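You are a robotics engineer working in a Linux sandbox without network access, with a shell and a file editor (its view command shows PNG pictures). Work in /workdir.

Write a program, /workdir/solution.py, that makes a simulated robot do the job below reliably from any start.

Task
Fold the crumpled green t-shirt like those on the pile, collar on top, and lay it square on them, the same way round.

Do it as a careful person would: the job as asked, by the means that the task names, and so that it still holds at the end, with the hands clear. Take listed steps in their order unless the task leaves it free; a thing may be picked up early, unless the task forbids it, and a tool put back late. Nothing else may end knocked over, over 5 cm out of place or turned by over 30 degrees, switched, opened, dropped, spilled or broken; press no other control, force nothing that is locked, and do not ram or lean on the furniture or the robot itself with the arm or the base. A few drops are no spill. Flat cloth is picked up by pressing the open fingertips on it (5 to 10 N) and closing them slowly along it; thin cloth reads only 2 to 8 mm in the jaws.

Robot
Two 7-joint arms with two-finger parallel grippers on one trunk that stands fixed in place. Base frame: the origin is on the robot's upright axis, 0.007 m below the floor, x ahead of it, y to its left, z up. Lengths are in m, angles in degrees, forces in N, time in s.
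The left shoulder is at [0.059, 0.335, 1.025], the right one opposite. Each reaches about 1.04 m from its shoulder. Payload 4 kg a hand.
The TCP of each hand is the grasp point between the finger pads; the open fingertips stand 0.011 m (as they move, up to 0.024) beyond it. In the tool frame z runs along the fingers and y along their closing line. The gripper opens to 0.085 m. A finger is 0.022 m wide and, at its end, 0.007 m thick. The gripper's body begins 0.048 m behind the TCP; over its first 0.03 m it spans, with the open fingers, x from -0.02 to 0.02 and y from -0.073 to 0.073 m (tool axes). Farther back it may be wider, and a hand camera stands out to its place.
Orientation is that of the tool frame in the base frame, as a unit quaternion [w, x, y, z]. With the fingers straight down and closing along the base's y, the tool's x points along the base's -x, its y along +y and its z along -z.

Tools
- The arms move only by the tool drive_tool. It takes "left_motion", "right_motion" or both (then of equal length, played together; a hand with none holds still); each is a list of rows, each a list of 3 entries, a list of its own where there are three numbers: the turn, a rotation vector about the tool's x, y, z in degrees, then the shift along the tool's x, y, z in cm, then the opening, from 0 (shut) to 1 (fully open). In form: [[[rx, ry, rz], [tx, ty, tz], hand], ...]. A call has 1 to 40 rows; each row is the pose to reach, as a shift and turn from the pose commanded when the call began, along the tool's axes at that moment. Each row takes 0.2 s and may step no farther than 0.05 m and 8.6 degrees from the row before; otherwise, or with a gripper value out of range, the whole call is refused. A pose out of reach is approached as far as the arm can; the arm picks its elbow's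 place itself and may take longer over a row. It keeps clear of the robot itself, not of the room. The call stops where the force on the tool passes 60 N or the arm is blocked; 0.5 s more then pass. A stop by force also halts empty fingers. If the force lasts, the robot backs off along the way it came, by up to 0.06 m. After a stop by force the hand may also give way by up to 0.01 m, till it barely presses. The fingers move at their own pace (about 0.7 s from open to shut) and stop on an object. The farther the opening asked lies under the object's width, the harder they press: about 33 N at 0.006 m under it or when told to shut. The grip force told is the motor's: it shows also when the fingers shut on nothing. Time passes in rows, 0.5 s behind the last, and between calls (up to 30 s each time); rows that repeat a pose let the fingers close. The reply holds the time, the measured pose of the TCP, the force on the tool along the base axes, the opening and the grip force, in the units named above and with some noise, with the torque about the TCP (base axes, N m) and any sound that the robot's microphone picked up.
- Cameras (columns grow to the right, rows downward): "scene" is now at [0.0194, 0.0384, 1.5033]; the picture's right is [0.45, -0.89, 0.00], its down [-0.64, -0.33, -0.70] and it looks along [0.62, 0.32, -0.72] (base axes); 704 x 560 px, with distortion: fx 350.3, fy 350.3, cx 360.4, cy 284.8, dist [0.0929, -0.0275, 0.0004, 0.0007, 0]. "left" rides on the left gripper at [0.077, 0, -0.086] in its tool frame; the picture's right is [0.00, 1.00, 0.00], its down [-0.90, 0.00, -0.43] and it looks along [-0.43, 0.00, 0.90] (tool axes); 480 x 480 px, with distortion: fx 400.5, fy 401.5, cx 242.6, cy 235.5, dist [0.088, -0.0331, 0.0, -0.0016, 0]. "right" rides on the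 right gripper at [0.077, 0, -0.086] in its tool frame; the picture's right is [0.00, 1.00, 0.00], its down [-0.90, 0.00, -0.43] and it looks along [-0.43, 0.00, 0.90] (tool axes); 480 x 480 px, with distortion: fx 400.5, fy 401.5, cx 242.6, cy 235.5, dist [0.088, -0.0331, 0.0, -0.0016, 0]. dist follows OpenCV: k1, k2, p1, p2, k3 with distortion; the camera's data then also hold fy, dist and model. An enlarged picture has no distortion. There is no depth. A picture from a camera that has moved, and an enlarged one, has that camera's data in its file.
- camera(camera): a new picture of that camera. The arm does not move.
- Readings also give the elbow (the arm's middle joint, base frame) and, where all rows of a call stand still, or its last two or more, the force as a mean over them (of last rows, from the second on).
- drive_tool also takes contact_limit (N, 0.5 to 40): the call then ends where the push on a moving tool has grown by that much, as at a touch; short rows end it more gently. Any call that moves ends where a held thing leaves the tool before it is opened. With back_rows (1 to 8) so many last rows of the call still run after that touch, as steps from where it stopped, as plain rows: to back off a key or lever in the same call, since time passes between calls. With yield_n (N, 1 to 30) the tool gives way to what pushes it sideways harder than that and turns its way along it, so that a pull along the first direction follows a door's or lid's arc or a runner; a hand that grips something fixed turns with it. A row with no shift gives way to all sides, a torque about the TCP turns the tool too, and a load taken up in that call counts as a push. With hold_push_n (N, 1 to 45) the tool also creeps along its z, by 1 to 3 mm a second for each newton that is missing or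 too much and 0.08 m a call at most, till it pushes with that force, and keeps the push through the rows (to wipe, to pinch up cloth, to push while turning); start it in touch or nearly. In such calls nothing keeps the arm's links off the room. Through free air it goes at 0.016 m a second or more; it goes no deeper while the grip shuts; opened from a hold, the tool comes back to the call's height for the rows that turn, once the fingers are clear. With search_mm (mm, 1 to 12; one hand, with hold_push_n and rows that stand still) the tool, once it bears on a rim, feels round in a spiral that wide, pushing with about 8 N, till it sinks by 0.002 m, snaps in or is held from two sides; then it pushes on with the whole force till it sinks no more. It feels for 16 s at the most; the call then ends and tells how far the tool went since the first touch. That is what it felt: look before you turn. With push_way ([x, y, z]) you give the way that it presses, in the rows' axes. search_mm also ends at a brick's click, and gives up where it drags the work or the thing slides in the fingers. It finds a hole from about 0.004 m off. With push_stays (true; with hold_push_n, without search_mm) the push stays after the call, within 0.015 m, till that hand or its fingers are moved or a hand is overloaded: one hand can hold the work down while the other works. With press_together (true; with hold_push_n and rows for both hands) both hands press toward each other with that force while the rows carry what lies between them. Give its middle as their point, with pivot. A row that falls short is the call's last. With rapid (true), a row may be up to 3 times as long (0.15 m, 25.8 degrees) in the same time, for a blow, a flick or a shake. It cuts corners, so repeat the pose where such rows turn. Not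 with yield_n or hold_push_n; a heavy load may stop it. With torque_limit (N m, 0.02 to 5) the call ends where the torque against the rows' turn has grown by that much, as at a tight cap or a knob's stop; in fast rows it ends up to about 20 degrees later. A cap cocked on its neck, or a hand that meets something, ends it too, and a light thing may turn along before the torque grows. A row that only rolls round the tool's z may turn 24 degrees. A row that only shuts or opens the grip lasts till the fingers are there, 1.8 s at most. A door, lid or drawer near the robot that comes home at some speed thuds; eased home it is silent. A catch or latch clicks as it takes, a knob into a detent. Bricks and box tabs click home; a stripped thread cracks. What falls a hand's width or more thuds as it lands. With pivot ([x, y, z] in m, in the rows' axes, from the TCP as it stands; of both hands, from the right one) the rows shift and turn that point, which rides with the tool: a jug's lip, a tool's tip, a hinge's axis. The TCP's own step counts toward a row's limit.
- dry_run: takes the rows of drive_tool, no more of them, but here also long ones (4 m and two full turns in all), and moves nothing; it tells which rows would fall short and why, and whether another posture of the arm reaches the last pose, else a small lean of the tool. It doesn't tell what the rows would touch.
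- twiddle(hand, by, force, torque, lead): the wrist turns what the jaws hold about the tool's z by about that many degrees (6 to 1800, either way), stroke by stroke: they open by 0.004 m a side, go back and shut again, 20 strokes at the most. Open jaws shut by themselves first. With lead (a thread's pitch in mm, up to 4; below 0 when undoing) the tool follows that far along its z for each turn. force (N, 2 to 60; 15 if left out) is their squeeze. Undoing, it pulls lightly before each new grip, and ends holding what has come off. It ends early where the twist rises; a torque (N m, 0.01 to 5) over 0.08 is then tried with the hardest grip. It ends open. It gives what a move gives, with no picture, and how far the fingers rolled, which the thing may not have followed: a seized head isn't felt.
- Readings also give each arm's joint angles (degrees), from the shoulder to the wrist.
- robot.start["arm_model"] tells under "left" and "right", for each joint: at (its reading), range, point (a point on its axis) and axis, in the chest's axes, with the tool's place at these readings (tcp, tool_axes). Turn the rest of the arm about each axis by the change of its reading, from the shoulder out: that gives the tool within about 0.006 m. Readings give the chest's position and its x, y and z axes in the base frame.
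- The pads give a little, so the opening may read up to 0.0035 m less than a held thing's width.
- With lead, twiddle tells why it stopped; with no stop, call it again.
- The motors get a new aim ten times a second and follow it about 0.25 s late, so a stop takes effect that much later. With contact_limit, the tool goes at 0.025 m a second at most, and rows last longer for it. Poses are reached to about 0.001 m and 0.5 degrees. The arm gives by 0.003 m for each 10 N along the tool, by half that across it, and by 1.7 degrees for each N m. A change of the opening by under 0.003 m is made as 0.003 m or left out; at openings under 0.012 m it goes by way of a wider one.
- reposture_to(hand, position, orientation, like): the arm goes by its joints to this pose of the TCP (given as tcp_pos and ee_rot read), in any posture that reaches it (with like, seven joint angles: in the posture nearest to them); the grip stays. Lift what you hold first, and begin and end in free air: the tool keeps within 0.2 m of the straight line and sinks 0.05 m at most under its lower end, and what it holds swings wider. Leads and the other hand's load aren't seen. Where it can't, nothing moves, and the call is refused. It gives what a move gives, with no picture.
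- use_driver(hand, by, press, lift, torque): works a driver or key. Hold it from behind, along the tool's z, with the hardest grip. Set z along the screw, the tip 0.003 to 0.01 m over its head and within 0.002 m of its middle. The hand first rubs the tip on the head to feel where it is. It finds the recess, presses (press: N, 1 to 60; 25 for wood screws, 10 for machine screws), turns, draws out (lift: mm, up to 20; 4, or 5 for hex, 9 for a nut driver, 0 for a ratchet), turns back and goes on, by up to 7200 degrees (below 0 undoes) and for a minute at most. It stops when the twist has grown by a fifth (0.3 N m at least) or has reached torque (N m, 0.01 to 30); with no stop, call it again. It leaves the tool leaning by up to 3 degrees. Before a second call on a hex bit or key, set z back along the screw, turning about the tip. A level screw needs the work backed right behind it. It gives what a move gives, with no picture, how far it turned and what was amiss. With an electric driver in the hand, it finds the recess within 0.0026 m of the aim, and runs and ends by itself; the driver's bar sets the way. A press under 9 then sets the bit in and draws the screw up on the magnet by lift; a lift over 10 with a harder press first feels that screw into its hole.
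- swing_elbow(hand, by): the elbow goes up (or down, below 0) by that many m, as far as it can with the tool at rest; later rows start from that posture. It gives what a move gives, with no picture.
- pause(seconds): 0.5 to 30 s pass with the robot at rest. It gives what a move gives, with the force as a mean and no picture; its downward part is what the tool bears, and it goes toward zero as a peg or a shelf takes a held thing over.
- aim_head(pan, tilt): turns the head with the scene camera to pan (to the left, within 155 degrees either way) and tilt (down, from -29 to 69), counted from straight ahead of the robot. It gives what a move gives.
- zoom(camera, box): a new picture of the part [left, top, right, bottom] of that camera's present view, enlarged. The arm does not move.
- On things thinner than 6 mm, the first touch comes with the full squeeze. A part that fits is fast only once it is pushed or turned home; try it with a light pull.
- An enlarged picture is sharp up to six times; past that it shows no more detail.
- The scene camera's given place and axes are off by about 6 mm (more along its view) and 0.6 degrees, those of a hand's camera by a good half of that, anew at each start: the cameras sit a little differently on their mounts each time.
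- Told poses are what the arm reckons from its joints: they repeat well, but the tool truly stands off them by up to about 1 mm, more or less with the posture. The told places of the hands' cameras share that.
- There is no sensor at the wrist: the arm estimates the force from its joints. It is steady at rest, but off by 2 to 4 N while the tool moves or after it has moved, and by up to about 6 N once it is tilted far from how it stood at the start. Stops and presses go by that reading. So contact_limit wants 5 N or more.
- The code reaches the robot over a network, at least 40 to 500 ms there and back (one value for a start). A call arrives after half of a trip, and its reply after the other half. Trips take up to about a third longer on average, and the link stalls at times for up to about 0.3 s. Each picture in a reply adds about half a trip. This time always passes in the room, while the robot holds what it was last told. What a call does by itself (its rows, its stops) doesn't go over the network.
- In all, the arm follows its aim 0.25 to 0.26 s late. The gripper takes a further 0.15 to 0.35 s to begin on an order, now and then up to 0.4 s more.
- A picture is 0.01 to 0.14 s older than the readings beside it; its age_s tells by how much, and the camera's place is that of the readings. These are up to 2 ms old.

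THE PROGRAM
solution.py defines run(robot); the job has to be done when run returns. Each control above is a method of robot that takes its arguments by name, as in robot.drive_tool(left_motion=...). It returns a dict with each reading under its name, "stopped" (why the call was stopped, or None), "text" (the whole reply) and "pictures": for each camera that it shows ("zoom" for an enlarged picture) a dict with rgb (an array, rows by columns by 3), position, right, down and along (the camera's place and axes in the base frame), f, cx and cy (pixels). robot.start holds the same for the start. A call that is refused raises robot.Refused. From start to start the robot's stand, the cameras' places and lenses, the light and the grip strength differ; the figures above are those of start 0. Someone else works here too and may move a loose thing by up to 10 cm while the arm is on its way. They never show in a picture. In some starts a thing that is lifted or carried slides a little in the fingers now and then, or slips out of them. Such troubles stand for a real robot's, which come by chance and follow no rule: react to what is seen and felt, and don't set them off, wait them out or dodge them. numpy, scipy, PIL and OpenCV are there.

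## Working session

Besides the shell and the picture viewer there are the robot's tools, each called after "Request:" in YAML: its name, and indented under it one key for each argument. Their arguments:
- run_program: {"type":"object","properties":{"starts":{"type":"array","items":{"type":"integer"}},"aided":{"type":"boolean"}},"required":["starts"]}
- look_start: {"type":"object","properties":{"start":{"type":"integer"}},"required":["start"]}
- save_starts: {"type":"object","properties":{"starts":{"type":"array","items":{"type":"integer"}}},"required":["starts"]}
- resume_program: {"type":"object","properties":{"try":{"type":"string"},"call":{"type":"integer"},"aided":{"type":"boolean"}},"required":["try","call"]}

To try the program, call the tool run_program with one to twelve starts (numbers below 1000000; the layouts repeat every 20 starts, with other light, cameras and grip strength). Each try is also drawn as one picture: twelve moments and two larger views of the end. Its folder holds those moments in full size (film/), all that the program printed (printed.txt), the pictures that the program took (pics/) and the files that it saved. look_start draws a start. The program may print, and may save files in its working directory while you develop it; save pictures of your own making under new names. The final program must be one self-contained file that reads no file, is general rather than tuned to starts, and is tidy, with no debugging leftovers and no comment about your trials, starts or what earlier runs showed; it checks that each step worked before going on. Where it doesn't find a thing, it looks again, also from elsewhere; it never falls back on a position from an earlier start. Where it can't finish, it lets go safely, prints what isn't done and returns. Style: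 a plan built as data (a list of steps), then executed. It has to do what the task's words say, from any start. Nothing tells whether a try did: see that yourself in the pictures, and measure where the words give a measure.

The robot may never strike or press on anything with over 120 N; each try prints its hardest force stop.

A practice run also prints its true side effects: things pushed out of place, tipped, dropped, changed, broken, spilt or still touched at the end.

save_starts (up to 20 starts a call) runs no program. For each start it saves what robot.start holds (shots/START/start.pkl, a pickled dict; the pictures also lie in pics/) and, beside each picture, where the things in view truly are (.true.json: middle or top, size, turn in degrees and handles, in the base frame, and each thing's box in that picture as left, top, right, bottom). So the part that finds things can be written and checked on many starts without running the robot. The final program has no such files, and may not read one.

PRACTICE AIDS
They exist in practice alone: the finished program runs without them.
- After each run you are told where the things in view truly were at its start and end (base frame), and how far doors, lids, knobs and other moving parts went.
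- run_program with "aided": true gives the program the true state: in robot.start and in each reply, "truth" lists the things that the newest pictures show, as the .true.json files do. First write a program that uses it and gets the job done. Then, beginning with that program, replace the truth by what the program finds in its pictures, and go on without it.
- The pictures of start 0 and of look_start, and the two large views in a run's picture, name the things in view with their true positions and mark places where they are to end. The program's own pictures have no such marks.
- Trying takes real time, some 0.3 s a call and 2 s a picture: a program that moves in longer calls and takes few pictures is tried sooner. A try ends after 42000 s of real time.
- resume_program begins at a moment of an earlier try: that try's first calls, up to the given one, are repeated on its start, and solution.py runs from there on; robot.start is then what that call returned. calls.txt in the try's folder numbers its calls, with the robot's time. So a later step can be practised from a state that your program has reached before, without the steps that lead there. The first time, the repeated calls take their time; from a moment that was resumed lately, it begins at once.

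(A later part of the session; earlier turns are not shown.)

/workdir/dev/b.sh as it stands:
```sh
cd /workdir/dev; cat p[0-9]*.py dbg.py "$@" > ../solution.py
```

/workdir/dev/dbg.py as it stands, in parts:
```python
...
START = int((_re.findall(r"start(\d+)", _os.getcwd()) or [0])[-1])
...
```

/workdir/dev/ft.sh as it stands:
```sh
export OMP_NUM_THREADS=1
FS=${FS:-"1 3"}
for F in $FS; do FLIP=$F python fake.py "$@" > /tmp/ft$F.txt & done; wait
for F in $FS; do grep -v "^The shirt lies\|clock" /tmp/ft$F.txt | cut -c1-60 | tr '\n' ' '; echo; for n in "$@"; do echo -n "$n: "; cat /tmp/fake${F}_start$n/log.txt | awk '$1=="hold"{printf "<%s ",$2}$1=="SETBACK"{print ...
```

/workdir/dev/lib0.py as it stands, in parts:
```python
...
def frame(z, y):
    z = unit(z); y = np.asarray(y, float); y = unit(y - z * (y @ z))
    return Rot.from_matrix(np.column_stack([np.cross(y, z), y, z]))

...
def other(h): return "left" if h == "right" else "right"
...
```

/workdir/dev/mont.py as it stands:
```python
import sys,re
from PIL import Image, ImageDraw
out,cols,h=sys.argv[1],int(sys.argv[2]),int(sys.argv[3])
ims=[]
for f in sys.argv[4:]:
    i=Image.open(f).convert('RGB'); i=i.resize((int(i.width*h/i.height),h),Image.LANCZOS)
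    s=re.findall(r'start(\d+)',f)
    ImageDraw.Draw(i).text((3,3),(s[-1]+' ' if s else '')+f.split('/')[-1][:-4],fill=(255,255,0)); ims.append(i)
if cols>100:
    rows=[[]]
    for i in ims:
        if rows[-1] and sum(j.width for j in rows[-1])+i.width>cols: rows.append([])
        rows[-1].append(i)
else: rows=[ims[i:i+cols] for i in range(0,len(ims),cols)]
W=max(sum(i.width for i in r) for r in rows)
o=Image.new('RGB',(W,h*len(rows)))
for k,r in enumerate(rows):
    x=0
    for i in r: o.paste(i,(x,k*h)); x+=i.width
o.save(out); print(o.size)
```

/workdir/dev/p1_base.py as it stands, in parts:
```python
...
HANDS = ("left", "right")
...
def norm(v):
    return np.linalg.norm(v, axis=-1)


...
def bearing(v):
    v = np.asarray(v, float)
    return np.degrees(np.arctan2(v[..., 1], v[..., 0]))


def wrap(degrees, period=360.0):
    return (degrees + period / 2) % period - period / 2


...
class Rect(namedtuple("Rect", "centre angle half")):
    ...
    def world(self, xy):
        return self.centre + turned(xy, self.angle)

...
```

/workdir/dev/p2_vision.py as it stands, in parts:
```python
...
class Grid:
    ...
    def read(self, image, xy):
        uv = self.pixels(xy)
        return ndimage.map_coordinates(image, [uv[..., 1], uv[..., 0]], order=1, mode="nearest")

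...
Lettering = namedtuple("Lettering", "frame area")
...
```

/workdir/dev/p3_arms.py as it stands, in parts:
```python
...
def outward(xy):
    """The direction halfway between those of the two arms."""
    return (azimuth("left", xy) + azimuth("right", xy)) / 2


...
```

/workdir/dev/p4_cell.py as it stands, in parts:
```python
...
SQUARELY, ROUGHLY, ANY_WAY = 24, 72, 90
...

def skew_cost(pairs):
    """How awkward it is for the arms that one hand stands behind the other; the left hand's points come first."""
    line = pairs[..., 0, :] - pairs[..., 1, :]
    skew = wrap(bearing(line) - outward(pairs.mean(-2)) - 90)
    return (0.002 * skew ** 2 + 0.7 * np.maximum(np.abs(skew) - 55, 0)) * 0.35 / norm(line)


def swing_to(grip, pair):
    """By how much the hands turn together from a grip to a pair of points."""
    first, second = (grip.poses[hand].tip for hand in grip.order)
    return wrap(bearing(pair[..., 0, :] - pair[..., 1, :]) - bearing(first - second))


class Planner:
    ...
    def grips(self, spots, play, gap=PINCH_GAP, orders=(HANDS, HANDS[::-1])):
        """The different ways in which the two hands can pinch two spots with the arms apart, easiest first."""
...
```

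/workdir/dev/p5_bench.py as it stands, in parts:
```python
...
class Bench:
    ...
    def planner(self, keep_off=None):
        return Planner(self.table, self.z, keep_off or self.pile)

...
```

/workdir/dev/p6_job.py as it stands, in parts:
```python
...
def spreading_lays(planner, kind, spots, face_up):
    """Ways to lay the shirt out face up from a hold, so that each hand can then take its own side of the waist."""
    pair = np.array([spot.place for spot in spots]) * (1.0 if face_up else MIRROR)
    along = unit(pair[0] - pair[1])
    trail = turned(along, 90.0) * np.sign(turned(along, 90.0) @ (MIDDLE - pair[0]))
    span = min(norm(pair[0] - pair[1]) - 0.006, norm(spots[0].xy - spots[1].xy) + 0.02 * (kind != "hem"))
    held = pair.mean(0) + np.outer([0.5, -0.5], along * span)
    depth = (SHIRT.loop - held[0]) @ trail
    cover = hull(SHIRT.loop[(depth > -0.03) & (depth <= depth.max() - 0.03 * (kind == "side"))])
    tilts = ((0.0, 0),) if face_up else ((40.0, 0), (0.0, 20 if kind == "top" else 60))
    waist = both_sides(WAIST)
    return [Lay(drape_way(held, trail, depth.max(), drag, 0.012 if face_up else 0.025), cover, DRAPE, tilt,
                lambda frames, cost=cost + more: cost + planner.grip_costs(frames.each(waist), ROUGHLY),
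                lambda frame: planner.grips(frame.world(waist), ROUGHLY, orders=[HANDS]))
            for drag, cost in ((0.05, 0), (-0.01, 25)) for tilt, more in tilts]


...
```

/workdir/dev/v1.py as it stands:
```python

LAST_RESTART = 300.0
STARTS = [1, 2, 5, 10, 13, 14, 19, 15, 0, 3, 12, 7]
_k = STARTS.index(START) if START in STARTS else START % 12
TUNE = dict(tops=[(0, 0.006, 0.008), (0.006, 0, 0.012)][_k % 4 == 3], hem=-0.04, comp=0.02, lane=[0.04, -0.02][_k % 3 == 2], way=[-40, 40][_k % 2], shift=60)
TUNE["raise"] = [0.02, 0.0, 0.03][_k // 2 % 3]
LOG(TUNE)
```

```bash
cd /workdir/dev; python - <<'E'
s=open('p4_cell.py').read()
old=s[s.index('def skew_cost'):s.index('def swing_to')]
new='''def skew(pairs):
    """By what angle pairs of points, the left hand's first, are turned from lying side by side before the robot."""
    return np.abs(wrap(bearing(pairs[..., 0, :] - pairs[..., 1, :]) - outward(pairs.mean(-2)) - 90))


def skew_cost(pairs):
    """How awkward it is for the arms that one hand stands behind the other."""
    angle = skew(pairs)
    return (0.002 * angle ** 2 + 0.7 * np.maximum(angle - 55, 0)) * 0.35 / norm(pairs[..., 0, :] - pairs[..., 1, :])


'''
open('p4_cell.py','w').write(s.replace(old,new))
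s=open('p6_job.py').read()
s=s.replace('''                lambda frame: planner.grips(frame.world(waist), ROUGHLY, orders=[HANDS]))''','''                lambda frame: skew(frame.world(waist)) < 110 and planner.grips(frame.world(waist), ROUGHLY, orders=[HANDS]))''')
open('p6_job.py','w').write(s)
E
sh b.sh v1.py; time FS="0 3" sh ft.sh 1 0 7 14 15
```

```text
1: #0 c43 sk0 g0 T0 t0 @2 | <top #0 c57 sk0 g3 T40 t0 @2 | #0 c144 sk-24 g15 T25 t2 @-22 | @2 | LF c111 g85 sw23 T25 s1 -0.124] push 9 right short 0.000 
0: #0 c106 sk0 g0 T0 t0 @-48 | <top #0 c118 sk-24 g18 T40 t0 @-72 | #0 c208 sk48 g30 T25 t3 @0 | @2 | LF c93 g32 sw1 T25 s1 -0.273] push 9 left short 0.000 
7: #0 c107 sk8 g0 T0 t0 @-32 | <top #0 c145 sk-32 g21 T40 t1 @-72 | #0 c189 sk40 g17 T25 t3 @-0 | @2 | LF c96 g35 sw1 T25 s1 -0.124] push 36 left short 0.000 
14: #0 c43 sk0 g0 T0 t0 @-0 | <top #0 c57 sk0 g6 T40 t0 @-0 | #0 c134 sk-8 g15 T25 t5 @-8 | @2 | LF c112 g41 sw10 T25 s-1 -0.273] push 9 right short 0.000 
15: #0 c145 sk0 g0 T0 t0 @-4 | <top #0 c345 sk0 g45 T0 t0 @-4 | #2 c387 sk0 g162 T25 t3 @-4 | @2 | LF c153 g74 sw6 T25 s1 -0.174] push 39 right short 0.000 

1: #0 c43 sk0 g0 T0 t0 @2 | <top #51 c331 sk-80 g3 T0 t1 @102 | #3 c241 sk-24 g106 T25 t3 @-22 | @2 | LF c111 g85 sw23 T25 s1 -0.124] push 9 right short 0.000 
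0: #0 c106 sk0 g0 T0 t0 @-48 | <top t0 <side t1 #0 c106 sk0 g0 T0 t0 @-48 | <top #0 c106 sk-24 g9 T40 t0 @-72 | #0 c208 sk48 g30 T25 t3 @0 | @2 | LF c93 g32 sw1 T25 s1 -0.273] push 9 left short 0.000 
7: #0 c107 sk8 g0 T0 t0 @-32 | <top t0 <side t1 #0 c107 sk8 g0 T0 t0 @-32 | <top #0 c131 sk-32 g12 T40 t0 @-72 | #0 c189 sk40 g17 T25 t3 @-0 | @2 | LF c96 g35 sw1 T25 s1 -0.124] push 36 left short 0.000 
14: #0 c43 sk0 g0 T0 t0 @-0 | <top #57 c328 sk-80 g3 T0 t1 @100 | #5 c227 sk-8 g102 T25 t5 @-8 | @2 | LF c112 g41 sw10 T25 s-1 -0.273] push 9 right short 0.000 
15: #0 c145 sk0 g0 T0 t0 @-4 | <top t1 <side t0 #0 c145 sk0 g0 T0 t0 @-4 | <top #0 c348 sk0 g48 T0 t0 @-4 | #2 c387 sk0 g162 T25 t3 @-4 | @2 | LF c153 g74 sw6 T25 s1 -0.174] push 39 right short 0.000 
real	0m45.340s
user	1m17.598s
sys	0m1.315s
```

Request:
run_program:
  starts: [1,2,5,10,13,14,19,15,0,3,12,7]
  aided: true

```text
start 1: the program ran to its end; ended at 352 s after 128 calls; force stops 0; side effects: none; picture: runs/013_start1/film.png
truly, at the start (base frame, m): green t-shirt middle [0.694, -0.329, 0.768], its own corners (two of the hem, then the upper outer ends) [[0.66, -0.316, 0.74], [0.672, -0.258, 0.74], [0.651, -0.295, 0.762], [0.729, -0.33, 0.74]], the middle of its top edge [0.73, -0.267, 0.741], 21% lying open
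truly, at the end (base frame, m): green t-shirt middle [0.75, -0.045, 0.743], its own corners (two of the hem, then the upper outer ends) [[0.516, 0.107, 0.741], [0.54, -0.211, 0.749], [0.871, -0.282, 0.741], [0.842, 0.19, 0.74]], the middle of its top edge [0.931, -0.044, 0.74], 94% lying open
inspect [ 0.01  -0.009 -0.001  0.04 ] [ 0.005 -0.014] 4
Trying again, since the shirt does not lie square on the pile.
Stopped, since dev time cap. Not done: spread the shirt face up; fold its lower half under; slide the pile to where both hands reach; fold the sides under and lay it on the pile; have it lie neat and square on the pile; push the pile back to its place.

start 2: the program ran to its end; ended at 262 s after 86 calls; force stops 0; side effects: none; picture: runs/013_start2/film.png
truly, at the start (base frame, m): green t-shirt middle [0.687, -0.322, 0.76], its own corners (two of the hem, then the upper outer ends) [[0.652, -0.309, 0.732], [0.664, -0.251, 0.732], [0.644, -0.288, 0.753], [0.721, -0.322, 0.732]], the middle of its top edge [0.723, -0.259, 0.733], 21% lying open
truly, at the end (base frame, m): green t-shirt middle [0.639, -0.701, 0.787], its own corners (two of the hem, then the upper outer ends) [[0.758, -0.654, 0.782], [0.739, -0.738, 0.773], [0.661, -0.689, 0.773], [0.675, -0.734, 0.796]], the middle of its top edge [0.738, -0.711, 0.791], 26% lying open
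inspect [ 0.002 -0.004  0.007  0.009] [-0.013 -0.009] -2
The shirt lies folded on the pile.

start 5: the program ran to its end; ended at 451 s after 146 calls; force stops 0; side effects: none; picture: runs/013_start5/film.png
truly, at the start (base frame, m): green t-shirt middle [0.711, -0.272, 0.763], its own corners (two of the hem, then the upper outer ends) [[0.676, -0.261, 0.734], [0.685, -0.203, 0.735], [0.667, -0.24, 0.756], [0.746, -0.272, 0.735]], the middle of its top edge [0.744, -0.208, 0.736], 21% lying open
truly, at the end (base frame, m): green t-shirt middle [0.675, -0.671, 0.788], its own corners (two of the hem, then the upper outer ends) [[0.777, -0.689, 0.776], [0.753, -0.694, 0.784], [0.682, -0.62, 0.786], [0.699, -0.693, 0.78]], the middle of its top edge [0.788, -0.666, 0.781], 25% lying open
Trying again, since the chest does not lie smooth on top.
inspect [ 0.02  -0.006 -0.005 -0.002] [0.008 0.011] -3
The shirt lies folded on the pile.

start 10: the program ran to its end; ended at 261 s after 87 calls; force stops 0; side effects: none; picture: runs/013_start10/film.png
truly, at the start (base frame, m): green t-shirt middle [0.69, -0.316, 0.777], its own corners (two of the hem, then the upper outer ends) [[0.656, -0.303, 0.749], [0.668, -0.246, 0.749], [0.647, -0.282, 0.77], [0.724, -0.318, 0.749]], the middle of its top edge [0.726, -0.254, 0.75], 21% lying open; folded green t-shirt middle [0.655, -0.688, 0.779], turned -91.0 degrees; folded green t-shirt middle [0.665, -0.697, 0.757], turned -94.0 degrees
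truly, at the end (base frame, m): green t-shirt middle [0.645, -0.692, 0.805], its own corners (two of the hem, then the upper outer ends) [[0.754, -0.67, 0.792], [0.722, -0.724, 0.79], [0.662, -0.671, 0.79], [0.666, -0.74, 0.807]], the middle of its top edge [0.75, -0.697, 0.797], 25% lying open
inspect [-0.003 -0.003  0.009  0.009] [-0.001 -0.006] 4
The shirt lies folded on the pile.

start 13: the program ran to its end; ended at 380 s after 132 calls; force stops 0; side effects: none; picture: runs/013_start13/film.png
truly, at the start (base frame, m): green t-shirt middle [0.707, -0.26, 0.773], its own corners (two of the hem, then the upper outer ends) [[0.671, -0.251, 0.744], [0.678, -0.192, 0.744], [0.661, -0.23, 0.766], [0.741, -0.259, 0.744]], the middle of its top edge [0.737, -0.195, 0.745], 21% lying open; folded green t-shirt middle [0.707, -0.634, 0.774], turned -86.0 degrees; folded green t-shirt middle [0.718, -0.641, 0.753], turned -89.0 degrees
truly, at the end (base frame, m): green t-shirt middle [0.592, 0.014, 0.754], its own corners (two of the hem, then the upper outer ends) [[0.624, -0.187, 0.744], [0.66, -0.138, 0.749], [0.666, 0.098, 0.744], [0.689, 0.05, 0.751]], the middle of its top edge [0.516, 0.211, 0.753], 47% lying open
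inspect [ 0.006  0.023 -0.005 -0.004] [0.003 0.014] -1
Trying again, since the shirt does not lie square on the pile.
Stopped, since dev time cap. Not done: spread the shirt face up; fold its lower half under; slide the pile to where both hands reach; fold the sides under and lay it on the pile; have it lie neat and square on the pile; push the pile back to its place.

start 14: the program ran to its end; ended at 398 s after 139 calls; force stops 0; side effects: none; picture: runs/013_start14/film.png
truly, at the start (base frame, m): green t-shirt middle [0.707, -0.069, 0.779], its own corners (two of the hem, then the upper outer ends) [[0.672, -0.058, 0.751], [0.681, 0.001, 0.751], [0.663, -0.037, 0.772], [0.742, -0.068, 0.751]], the middle of its top edge [0.74, -0.005, 0.752], 21% lying open; folded green t-shirt middle [0.692, -0.442, 0.781], turned -88.0 degrees; folded green t-shirt middle [0.702, -0.45, 0.759], turned -91.0 degrees
truly, at the end (base frame, m): green t-shirt middle [0.766, 0.016, 0.762], its own corners (two of the hem, then the upper outer ends) [[0.8, -0.21, 0.758], [0.829, -0.193, 0.767], [0.639, 0.089, 0.752], [0.717, 0.064, 0.76]], the middle of its top edge [0.826, 0.217, 0.757], 46% lying open; pepper packet middle [0.085, -0.809, 0.805], turned -1.0 degrees; salt packet middle [0.08, -0.806, 0.801], turned 3.0 degrees; salt packet middle [0.086, -0.813, 0.793], turned 2.0 degrees; pepper packet middle [0.079, -0.814, 0.797], turned 3.0 degrees; packet caddy middle [0.081, -0.81, 0.799], turned 0.0 degrees
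Trying again, since the chest does not lie smooth on top of the pile.
Stopped, since dev time cap. Not done: spread the shirt face up; fold its lower half under; slide the pile to where both hands reach; fold the sides under and lay it on the pile; have it lie neat and square on the pile; push the pile back to its place.

start 19: the program ran to its end; ended at 402 s after 144 calls; force stops 0; side effects: none; picture: runs/013_start19/film.png
truly, at the start (base frame, m): green t-shirt middle [0.759, 0.028, 0.778], its own corners (two of the hem, then the upper outer ends) [[0.723, 0.036, 0.75], [0.728, 0.095, 0.75], [0.712, 0.056, 0.771], [0.793, 0.03, 0.75]], the middle of its top edge [0.787, 0.094, 0.751], 21% lying open
truly, at the end (base frame, m): green t-shirt middle [0.773, -0.342, 0.803], its own corners (two of the hem, then the upper outer ends) [[0.881, -0.271, 0.795], [0.895, -0.383, 0.791], [0.802, -0.312, 0.802], [0.791, -0.37, 0.791]], the middle of its top edge [0.865, -0.327, 0.811], 29% lying open; pepper packet middle [0.19, -0.754, 0.804], turned 3.0 degrees; salt packet middle [0.184, -0.751, 0.8], turned 7.0 degrees; pepper packet middle [0.184, -0.759, 0.796], turned 7.0 degrees; packet caddy middle [0.185, -0.755, 0.798], turned 4.0 degrees; salt packet middle [0.19, -0.758, 0.792], turned 6.0 degrees; croissant middle [0.336, -0.929, 0.802]
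inspect [ 0.006  0.017 -0.001  0.015] [-0.015  0.006] 3
The shirt lies folded on the pile.

start 15: the program ran to its end; ended at 344 s after 126 calls; force stops 0; side effects: none; picture: runs/013_start15/film.png
truly, at the start (base frame, m): green t-shirt middle [0.844, -0.001, 0.765], its own corners (two of the hem, then the upper outer ends) [[0.809, 0.008, 0.737], [0.814, 0.067, 0.737], [0.798, 0.028, 0.759], [0.879, 0.002, 0.737]], the middle of its top edge [0.873, 0.065, 0.738], 21% lying open
truly, at the end (base frame, m): green t-shirt middle [0.888, 0.027, 0.746], its own corners (two of the hem, then the upper outer ends) [[0.922, 0.283, 0.74], [0.726, 0.078, 0.741], [0.975, -0.118, 0.737], [0.754, 0.037, 0.737]], the middle of its top edge [0.96, -0.111, 0.745], 42% lying open; pepper packet middle [0.271, -0.779, 0.791], turned 2.0 degrees; salt packet middle [0.265, -0.776, 0.787], turned 7.0 degrees; pepper packet middle [0.265, -0.784, 0.783], turned 7.0 degrees; packet caddy middle [0.267, -0.78, 0.786], turned 4.0 degrees
Trying again, since row 1 steps farther than a row can; nothing moved.
Trying again, since a move was stopped: stopped in row 17 (right hand): the held thing left the tool; the commanded pose is now the measured one.
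Trying again, since row 1 steps farther than a row can; nothing moved.
Stopped, since dev time cap. Not done: spread the shirt face up; fold its lower half under; slide the pile to where both hands reach; fold the sides under and lay it on the pile; have it lie neat and square on the pile; push the pile back to its place.

start 0: the program ran to its end; ended at 321 s after 162 calls; force stops 0; side effects: none; picture: runs/013_start0/film.png
truly, at the start (base frame, m): green t-shirt middle [0.694, 0.309, 0.777], its own corners (two of the hem, then the upper outer ends) [[0.662, 0.291, 0.749], [0.626, 0.337, 0.749], [0.641, 0.298, 0.77], [0.717, 0.335, 0.749]], the middle of its top edge [0.67, 0.377, 0.75], 21% lying open
truly, at the end (base frame, m): green t-shirt middle [0.622, 0.332, 0.755], its own corners (two of the hem, then the upper outer ends) [[0.607, 0.528, 0.762], [0.781, 0.283, 0.765], [0.742, 0.178, 0.748], [0.493, 0.467, 0.748]], the middle of its top edge [0.705, 0.399, 0.756], 51% lying open; juice bottle middle [0.031, 0.833, 0.795], turned -42.0 degrees
Trying again, since the pile cannot be made out.
Trying again, since the pile cannot be made out.
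Trying again, since the pile cannot be made out.
Trying again, since the pile cannot be made out.
Trying again, since the pile cannot be made out.
Trying again, since the pile cannot be made out.
Trying again, since the pile cannot be made out.
Trying again, since the pile cannot be made out.
Trying again, since the pile cannot be made out.
Stopped, since the pile cannot be made out. Not done: have the shirt lie clear of the pile; spread the shirt face up; fold its lower half under; slide the pile to where both hands reach; fold the sides under and lay it on the pile; have it lie neat and square on the pile; push the pile back to its place.

start 3: the program ran to its end; ended at 313 s after 121 calls; force stops 0; side effects: ts pile was pushed out of place; picture: runs/013_start3/film.png
truly, at the start (base frame, m): green t-shirt middle [0.668, 0.363, 0.776], its own corners (two of the hem, then the upper outer ends) [[0.637, 0.343, 0.747], [0.598, 0.387, 0.748], [0.615, 0.349, 0.769], [0.689, 0.39, 0.747]], the middle of its top edge [0.64, 0.429, 0.748], 21% lying open
truly, at the end (base frame, m): green t-shirt middle [0.604, 0.377, 0.754], its own corners (two of the hem, then the upper outer ends) [[0.565, 0.538, 0.758], [0.767, 0.32, 0.748], [0.746, 0.23, 0.747], [0.469, 0.516, 0.747]], the middle of its top edge [0.678, 0.452, 0.758], 49% lying open; juice bottle middle [-0.023, 0.851, 0.794], turned -39.0 degrees
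Trying again, since the pile cannot be made out.
Trying again, since the pile cannot be made out.
Stopped, since the pile cannot be made out. Not done: have the shirt lie clear of the pile; spread the shirt face up; fold its lower half under; slide the pile to where both hands reach; fold the sides under and lay it on the pile; have it lie neat and square on the pile; push the pile back to its place.

start 12: the program ran to its end; ended at 348 s after 115 calls; force stops 0; side effects: none; picture: runs/013_start12/film.png
truly, at the start (base frame, m): green t-shirt middle [0.673, 0.373, 0.774], its own corners (two of the hem, then the upper outer ends) [[0.642, 0.354, 0.746], [0.603, 0.398, 0.746], [0.62, 0.36, 0.767], [0.695, 0.4, 0.746]], the middle of its top edge [0.645, 0.44, 0.747], 21% lying open
truly, at the end (base frame, m): green t-shirt middle [0.611, 0.476, 0.751], its own corners (two of the hem, then the upper outer ends) [[0.483, 0.709, 0.746], [0.368, 0.428, 0.746], [0.643, 0.25, 0.745], [0.78, 0.642, 0.76]], the middle of its top edge [0.642, 0.449, 0.759], 78% lying open; juice bottle middle [-0.019, 0.859, 0.792], turned -39.0 degrees
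Stopped, since dev time cap. Not done: spread the shirt face up; fold its lower half under; slide the pile to where both hands reach; fold the sides under and lay it on the pile; have it lie neat and square on the pile; push the pile back to its place.

start 7: the program ran to its end; ended at 290 s after 95 calls; force stops 0; side effects: ts pile was pushed out of place; picture: runs/013_start7/film.png
truly, at the start (base frame, m): green t-shirt middle [0.804, 0.162, 0.762], its own corners (two of the hem, then the upper outer ends) [[0.77, 0.148, 0.734], [0.74, 0.199, 0.734], [0.75, 0.158, 0.755], [0.831, 0.184, 0.734]], the middle of its top edge [0.789, 0.232, 0.735], 21% lying open
truly, at the end (base frame, m): green t-shirt middle [1.063, -0.103, 0.787], its own corners (two of the hem, then the upper outer ends) [[1.059, 0.019, 0.776], [1.154, 0.0, 0.764], [1.066, -0.044, 0.775], [1.102, -0.101, 0.794]], the middle of its top edge [1.095, -0.023, 0.785], 29% lying open; juice bottle middle [0.214, 0.767, 0.78], turned -50.0 degrees
inspect [ 0.01  -0.005 -0.006  0.02 ] [-0.016 -0.01 ] 4
Stopped, since no hand reaches behind the pile. Not done: push the pile back to its place.
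```

```bash
cd /workdir/runs; python ../dev/mont.py /tmp/a.jpg 1900 370 $(for s in 1 2 5 10 13 14 19 7; do ls 013_start$s/d*_final.jpg 013_start$s/d*_side.jpg; done)
```

```text
(1588, 1480)
```

View /tmp/a.jpg

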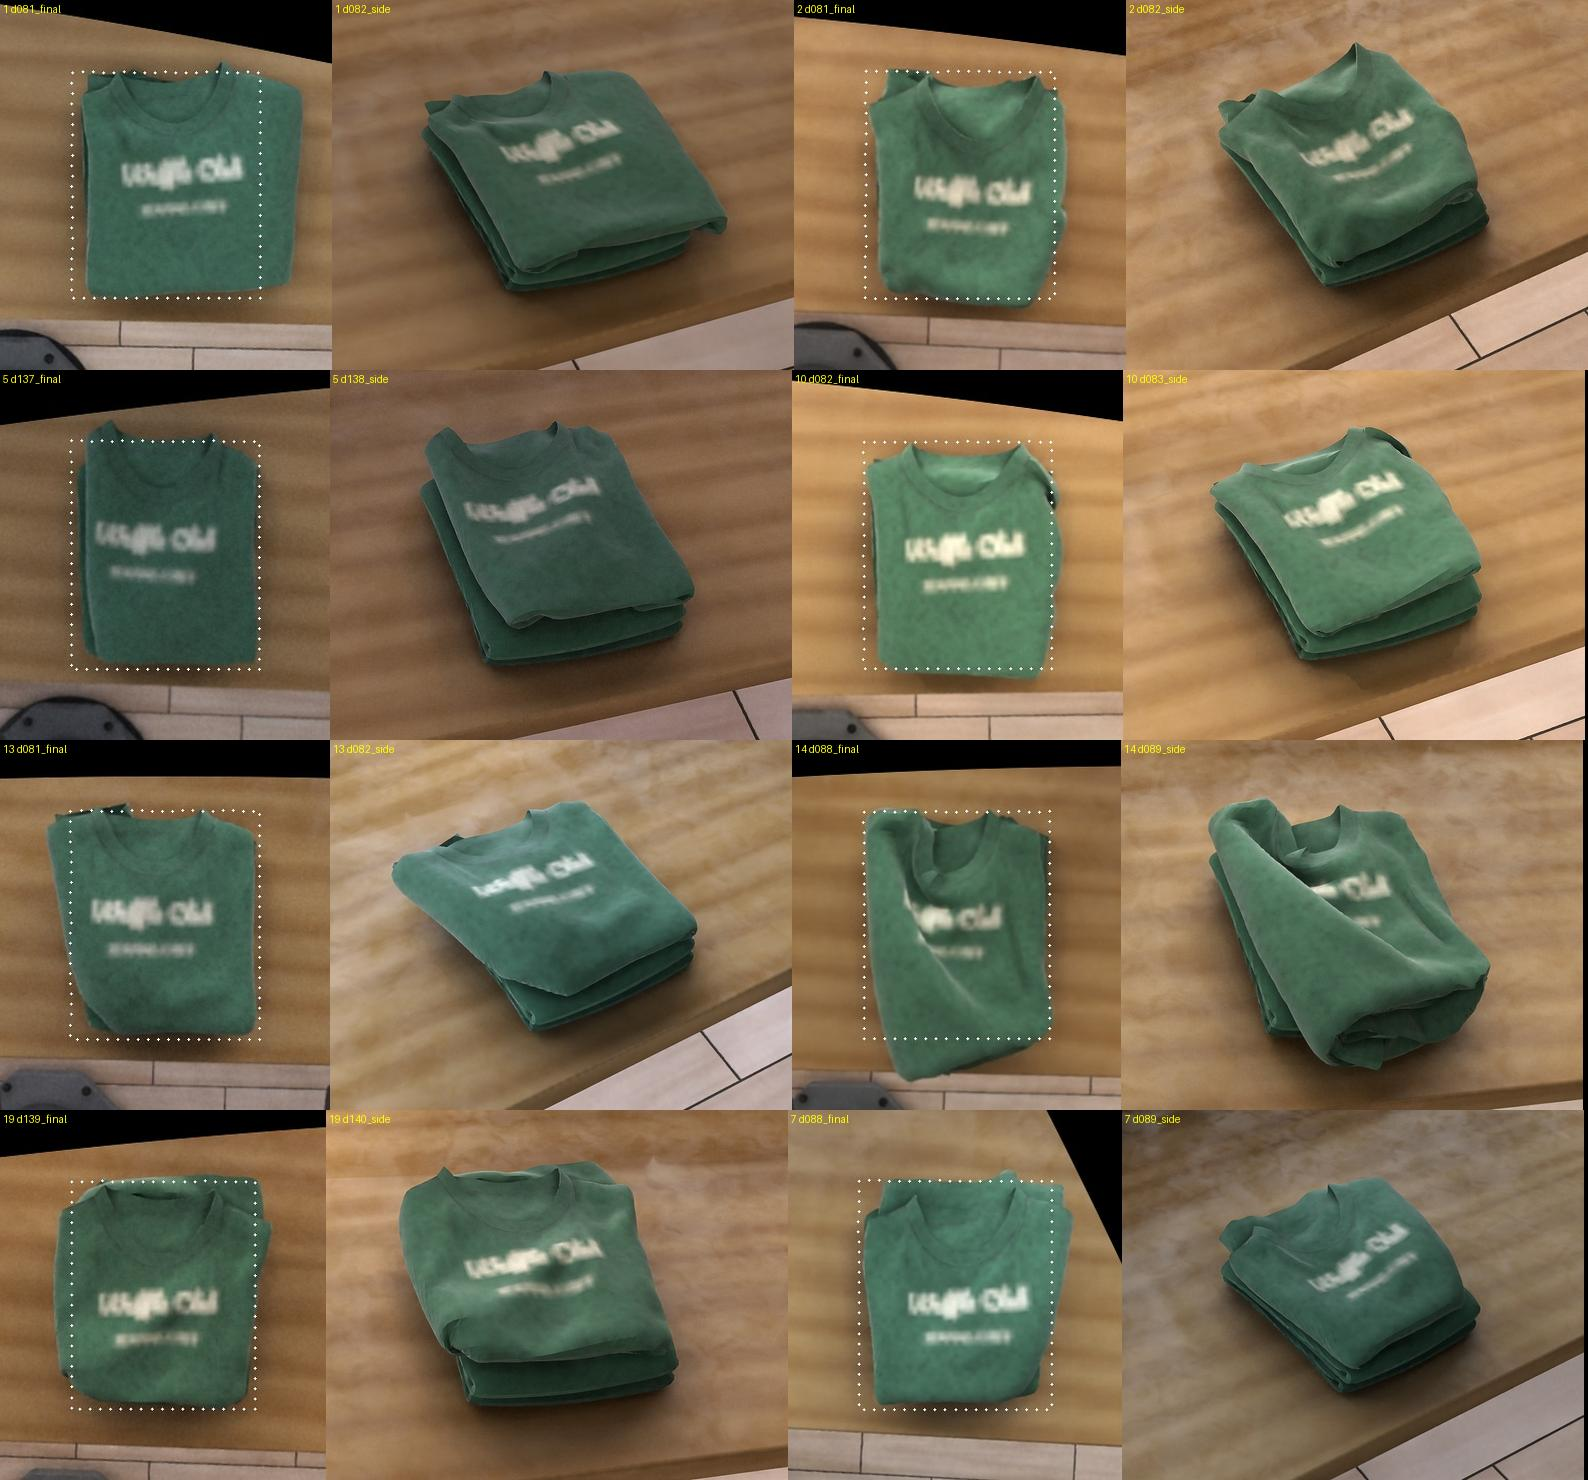

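```bash
cd /workdir/runs; cat > ../dev/key.sh <<'E'
# key.sh RUN START...
R=$1; shift
for s in "$@"; do echo "=== $s"; grep -E "^(\{'|STEP|SETBACK|match|hold |flat|half|push|inspect|final|plan )" /workdir/runs/${R}_start$s/log.txt | sed -E 's/ own .*//; s/Lettering.*//; s/ fold \[.*\] hem/ hem/; s/([0-9]\.[0-9]{3})[0-9]+/\1/g; s/STEP (\w+ \w+ \w+).* ([0-9]+)\.[0-9]+/STEP \1 \2/' | cut -c1-150 | tr '\n' '|'; echo; done
E
sh ../dev/key.sh 013 1 2 10 13 14 7
```

```text
=== 1
{'tops': (0, 0.006, 0.008), 'hem': -0.04, 'comp': 0.02, 'lane': 0.04, 'way': -40, 'shift': 60, 'raise': 0.02}|STEP find the shirt 0|STEP have the shirt 43|STEP spread the shirt 43|match 0.40 up 0 cover 0.26|plan 0 cost 34 skew 0 ('left', 'right') tilt 0.0 grip 0|match 0.82 up 1 cover 0.60|flat? [0.001 0.086] [0.058 0.153] [ True  True  True  True]|hold top|plan 0 cost 96 skew 0 ('left', 'right') tilt 0.0 grip 15|match 0.92 up 1 cover 0.79|flat? [0.002 0.006] [0.003 0.007] [ True  True  True  True]|STEP fold its lower 126|plan 0 cost 190 skew -16 ('left', 'right') tilt 25.0 grip 62|half: slope 1.7 top -0.000 hem {1: -0.008, -1: -0.029} width -0.204 0.202 laid [ 0.004 -0.012] -2.662|STEP slide the pile 157|half: slope 1.7 top -0.000 hem {1: -0.008, -1: -0.029} width -0.204 0.202 laid [ 0.004 -0.012] -2.662|STEP fold the sides 172|half: slope 2.0 top -0.001 hem {1: -0.008, -1: -0.029} width -0.204 0.203 laid [ 0.004 -0.012] -2.762|STEP have it lie 209|final|inspect [ 0.01  -0.009 -0.001  0.04 ] [ 0.005 -0.014] 3.919 |SETBACK the shirt does not lie square on the pile|STEP have the shirt 218|push 9.0 right Pose(tip=array([ 0.616, -0.359,  0.741]), heading=-92.786, lean=array([ -1.458, -29.965]), gap=0.085) short 0.0|STEP spread the shirt 257|match 0.43 up 0 cover 0.29|plan 0 cost 33 skew 0 ('left', 'right')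 tilt 0.0 grip 0|match 0.88 up 1 cover 0.71|flat? [0.002 0.055] [0.036 0.124] [ True  True  True  True]|hold top|plan 0 cost 102 skew 0 ('left', 'right') tilt 0.0 grip 21|
=== 2
{'tops': (0, 0.006, 0.008), 'hem': -0.04, 'comp': 0.02, 'lane': 0.04, 'way': 40, 'shift': 60, 'raise': 0.02}|STEP find the shirt 0|STEP have the shirt 46|STEP spread the shirt 46|match 0.39 up 0 cover 0.26|plan 0 cost -2 skew 0 ('left', 'right') tilt 0.0 grip 0|match 0.68 up 1 cover 0.48|flat? [0.125 0.005] [0.008 0.001] [False  True False False]|hold side|plan 0 cost 123 skew 0 ('right', 'left') tilt 0.0 grip 0|match 1.76 up 1 cover 1.01|flat? [0.001 0.003] [0.002 0.003] [ True  True  True  True]|STEP fold its lower 146|plan 0 cost 191 skew -16 ('left', 'right') tilt 25.0 grip 64|half: slope 2.6 top 0.008 hem {1: 0.002, -1: -0.021} width -0.208 0.203 laid [-0.002 -0.002] 0.691|STEP slide the pile 180|half: slope 2.6 top 0.008 hem {1: 0.002, -1: -0.021} width -0.208 0.203 laid [-0.002 -0.002] 0.691|STEP fold the sides 198|half: slope 2.6 top 0.008 hem {1: 0.002, -1: -0.020} width -0.209 0.204 laid [-0.002 -0.002] 0.682|STEP have it lie 237|final|inspect [ 0.002 -0.004  0.007  0.009] [-0.013 -0.009] -1.640 |STEP push the pile 245|push 9.0 right Pose(tip=array([ 0.607, -0.3  ,  0.733]), heading=-92.454, lean=array([ -1.285, -29.972]), gap=0.085) short 0.0|
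=== 10
{'tops': (0.006, 0, 0.012), 'hem': -0.04, 'comp': 0.02, 'lane': 0.04, 'way': 40, 'shift': 60, 'raise': 0.0}|STEP find the shirt 0|STEP have the shirt 45|STEP spread the shirt 45|match 0.39 up 0 cover 0.26|plan 0 cost 9 skew 0 ('left', 'right') tilt 0.0 grip 0|match 0.87 up 0 cover 0.72|hold top|plan 0 cost 79 skew 0 ('right', 'left') tilt 40.0 grip 0|match 1.14 up 1 cover 0.86|flat? [0.001 0.003] [0.002 0.002] [ True  True  True  True]|STEP fold its lower 146|plan 0 cost 167 skew -16 ('left', 'right') tilt 25.0 grip 44|half: slope 0.2 top 0.001 hem {1: -0.021, -1: -0.023} width -0.198 0.212 laid [ 0.017 -0.005] 0.630|STEP slide the pile 181|half: slope 0.2 top 0.001 hem {1: -0.021, -1: -0.023} width -0.198 0.212 laid [ 0.017 -0.005] 0.630|STEP fold the sides 199|half: slope 0.2 top 0.002 hem {1: -0.021, -1: -0.023} width -0.198 0.212 laid [ 0.018 -0.005] 0.661|STEP have it lie 238|final|inspect [-0.003 -0.003  0.009  0.009] [-0.001 -0.006] 3.876 |STEP push the pile 246|push 9.0 right Pose(tip=array([ 0.606, -0.345,  0.75 ]), heading=-92.731, lean=array([ -1.429, -29.966]), gap=0.085) short 0.0|
=== 13
{'tops': (0, 0.006, 0.008), 'hem': -0.04, 'comp': 0.02, 'lane': 0.04, 'way': -40, 'shift': 60, 'raise': 0.03}|STEP find the shirt 0|STEP have the shirt 45|STEP spread the shirt 45|match 0.40 up 0 cover 0.27|plan 0 cost 26 skew 0 ('left', 'right') tilt 0.0 grip 0|match 1.02 up 1 cover 0.61|flat? [0.003 0.096] [0.057 0.158] [ True  True  True  True]|hold top|plan 0 cost 56 skew 0 ('left', 'right') tilt 0.0 grip 9|match 0.98 up 1 cover 0.84|flat? [0.002 0.006] [0.002 0.002] [ True  True  True  True]|STEP fold its lower 137|plan 0 cost 143 skew -32 ('left', 'right') tilt 25.0 grip 15|half: slope 3.1 top -0.001 hem {1: -0.010, -1: -0.016} width -0.212 0.210 laid [ 0.01 -0.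  ] 0.699|STEP slide the pile 168|half: slope 3.1 top -0.001 hem {1: -0.010, -1: -0.016} width -0.212 0.210 laid [ 0.01 -0.  ] 0.699|STEP fold the sides 187|half: slope 3.5 top 0.001 hem {1: -0.010, -1: -0.016} width -0.212 0.210 laid [ 0.01 -0.  ] 0.671|STEP have it lie 226|final|inspect [ 0.006  0.023 -0.005 -0.004] [0.003 0.014] -1.043 |SETBACK the shirt does not lie square on the pile|STEP have the shirt 237|push 9.0 right Pose(tip=array([ 0.63 , -0.196,  0.745]), heading=-87.343, lean=array([  1.391, -29.968]), gap=0.085) short 0.0|STEP spread the shirt 276|match 0.33 up 0 cover 0.25|plan 0 cost 26 skew 0 ('left', 'right') tilt 0.0 grip 0|
=== 14
{'tops': (0, 0.006, 0.008), 'hem': -0.04, 'comp': 0.02, 'lane': -0.02, 'way': 40, 'shift': 60, 'raise': 0.03}|STEP find the shirt 0|STEP have the shirt 42|STEP spread the shirt 42|match 0.37 up 0 cover 0.26|plan 0 cost 1 skew 0 ('left', 'right') tilt 0.0 grip 0|match 0.91 up 0 cover 0.69|hold top|plan 0 cost 47 skew 0 ('right', 'left') tilt 40.0 grip 3|match 1.04 up 1 cover 0.87|flat? [0.003 0.006] [0.001 0.002] [ True  True  True  True]|STEP fold its lower 158|plan 0 cost 131 skew -16 ('left', 'right') tilt 25.0 grip 15|half: slope 4.2 top 0.012 hem {1: -0.008, -1: -0.017} width -0.202 0.242 laid [ 0.008 -0.001] 0.540|STEP slide the pile 191|half: slope 4.2 top 0.012 hem {1: -0.008, -1: -0.017} width -0.202 0.242 laid [ 0.008 -0.001] 0.540|STEP fold the sides 206|half: slope 4.2 top 0.012 hem {1: -0.009, -1: -0.017} width -0.202 0.242 laid [ 0.008 -0.001] 0.520|STEP have it lie 246|final|SETBACK the chest does not lie smooth on top of the pile|STEP have the shirt 257|push 9.0 right Pose(tip=array([ 0.644, -0.203,  0.752]), heading=-89.342, lean=array([  0.344, -29.998]), gap=0.085) short 0.0|STEP spread the shirt 295|match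 0.45 up 0 cover 0.27|plan 0 cost 1 skew 0 ('left', 'right') tilt 0.0 grip 0|
=== 7
{'tops': (0.006, 0, 0.012), 'hem': -0.04, 'comp': 0.02, 'lane': -0.02, 'way': 40, 'shift': 60, 'raise': 0.03}|STEP find the shirt 0|STEP have the shirt 46|STEP spread the shirt 46|match 0.46 up 0 cover 0.28|plan 0 cost 75 skew 8 ('left', 'right') tilt 0.0 grip 0|match 1.13 up 1 cover 0.72|flat? [0.048 0.001] [0.139 0.053] [ True  True  True  True]|hold top|hold side|plan 50 cost 350 skew -16 ('right', 'left') tilt 0.0 grip 42|match 1.52 up 1 cover 0.97|flat? [0.005 0.003] [0.02  0.003] [ True  True  True  True]|STEP fold its lower 171|plan 0 cost 284 skew 40 ('left', 'right') tilt 25.0 grip 97|half: slope -3.8 top 0.019 hem {1: 0.017, -1: 0.012} width -0.205 0.228 laid [-0.011  0.006] 1.386|STEP slide the pile 205|half: slope -3.8 top 0.019 hem {1: 0.017, -1: 0.012} width -0.205 0.228 laid [-0.011  0.006] 1.386|STEP fold the sides 225|half: slope -3.6 top 0.019 hem {1: 0.017, -1: 0.012} width -0.206 0.227 laid [-0.011  0.006] 1.221|STEP have it lie 264|final|inspect [ 0.01  -0.005 -0.006  0.02 ] [-0.016 -0.01 ] 3.807 |STEP push the pile 272|push 46.2 left Pose(tip=array([0.767, 0.096, 0.757]), heading=-65.906, lean=array([ 51.237, -30.053]), gap=0.040) short 0.0|
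```

```bash
cd /workdir/runs; python ../dev/mont.py /tmp/a.jpg 2000 250 $(for s in 1 2 10 13 14 7; do ls 013_start$s/d0[0-8]*_{open,flat,crease,final}.jpg $(ls 013_start$s/d0[0-8]*_air.jpg | tail -2) | sort; done)
```

```text
(1960, 1500)
```

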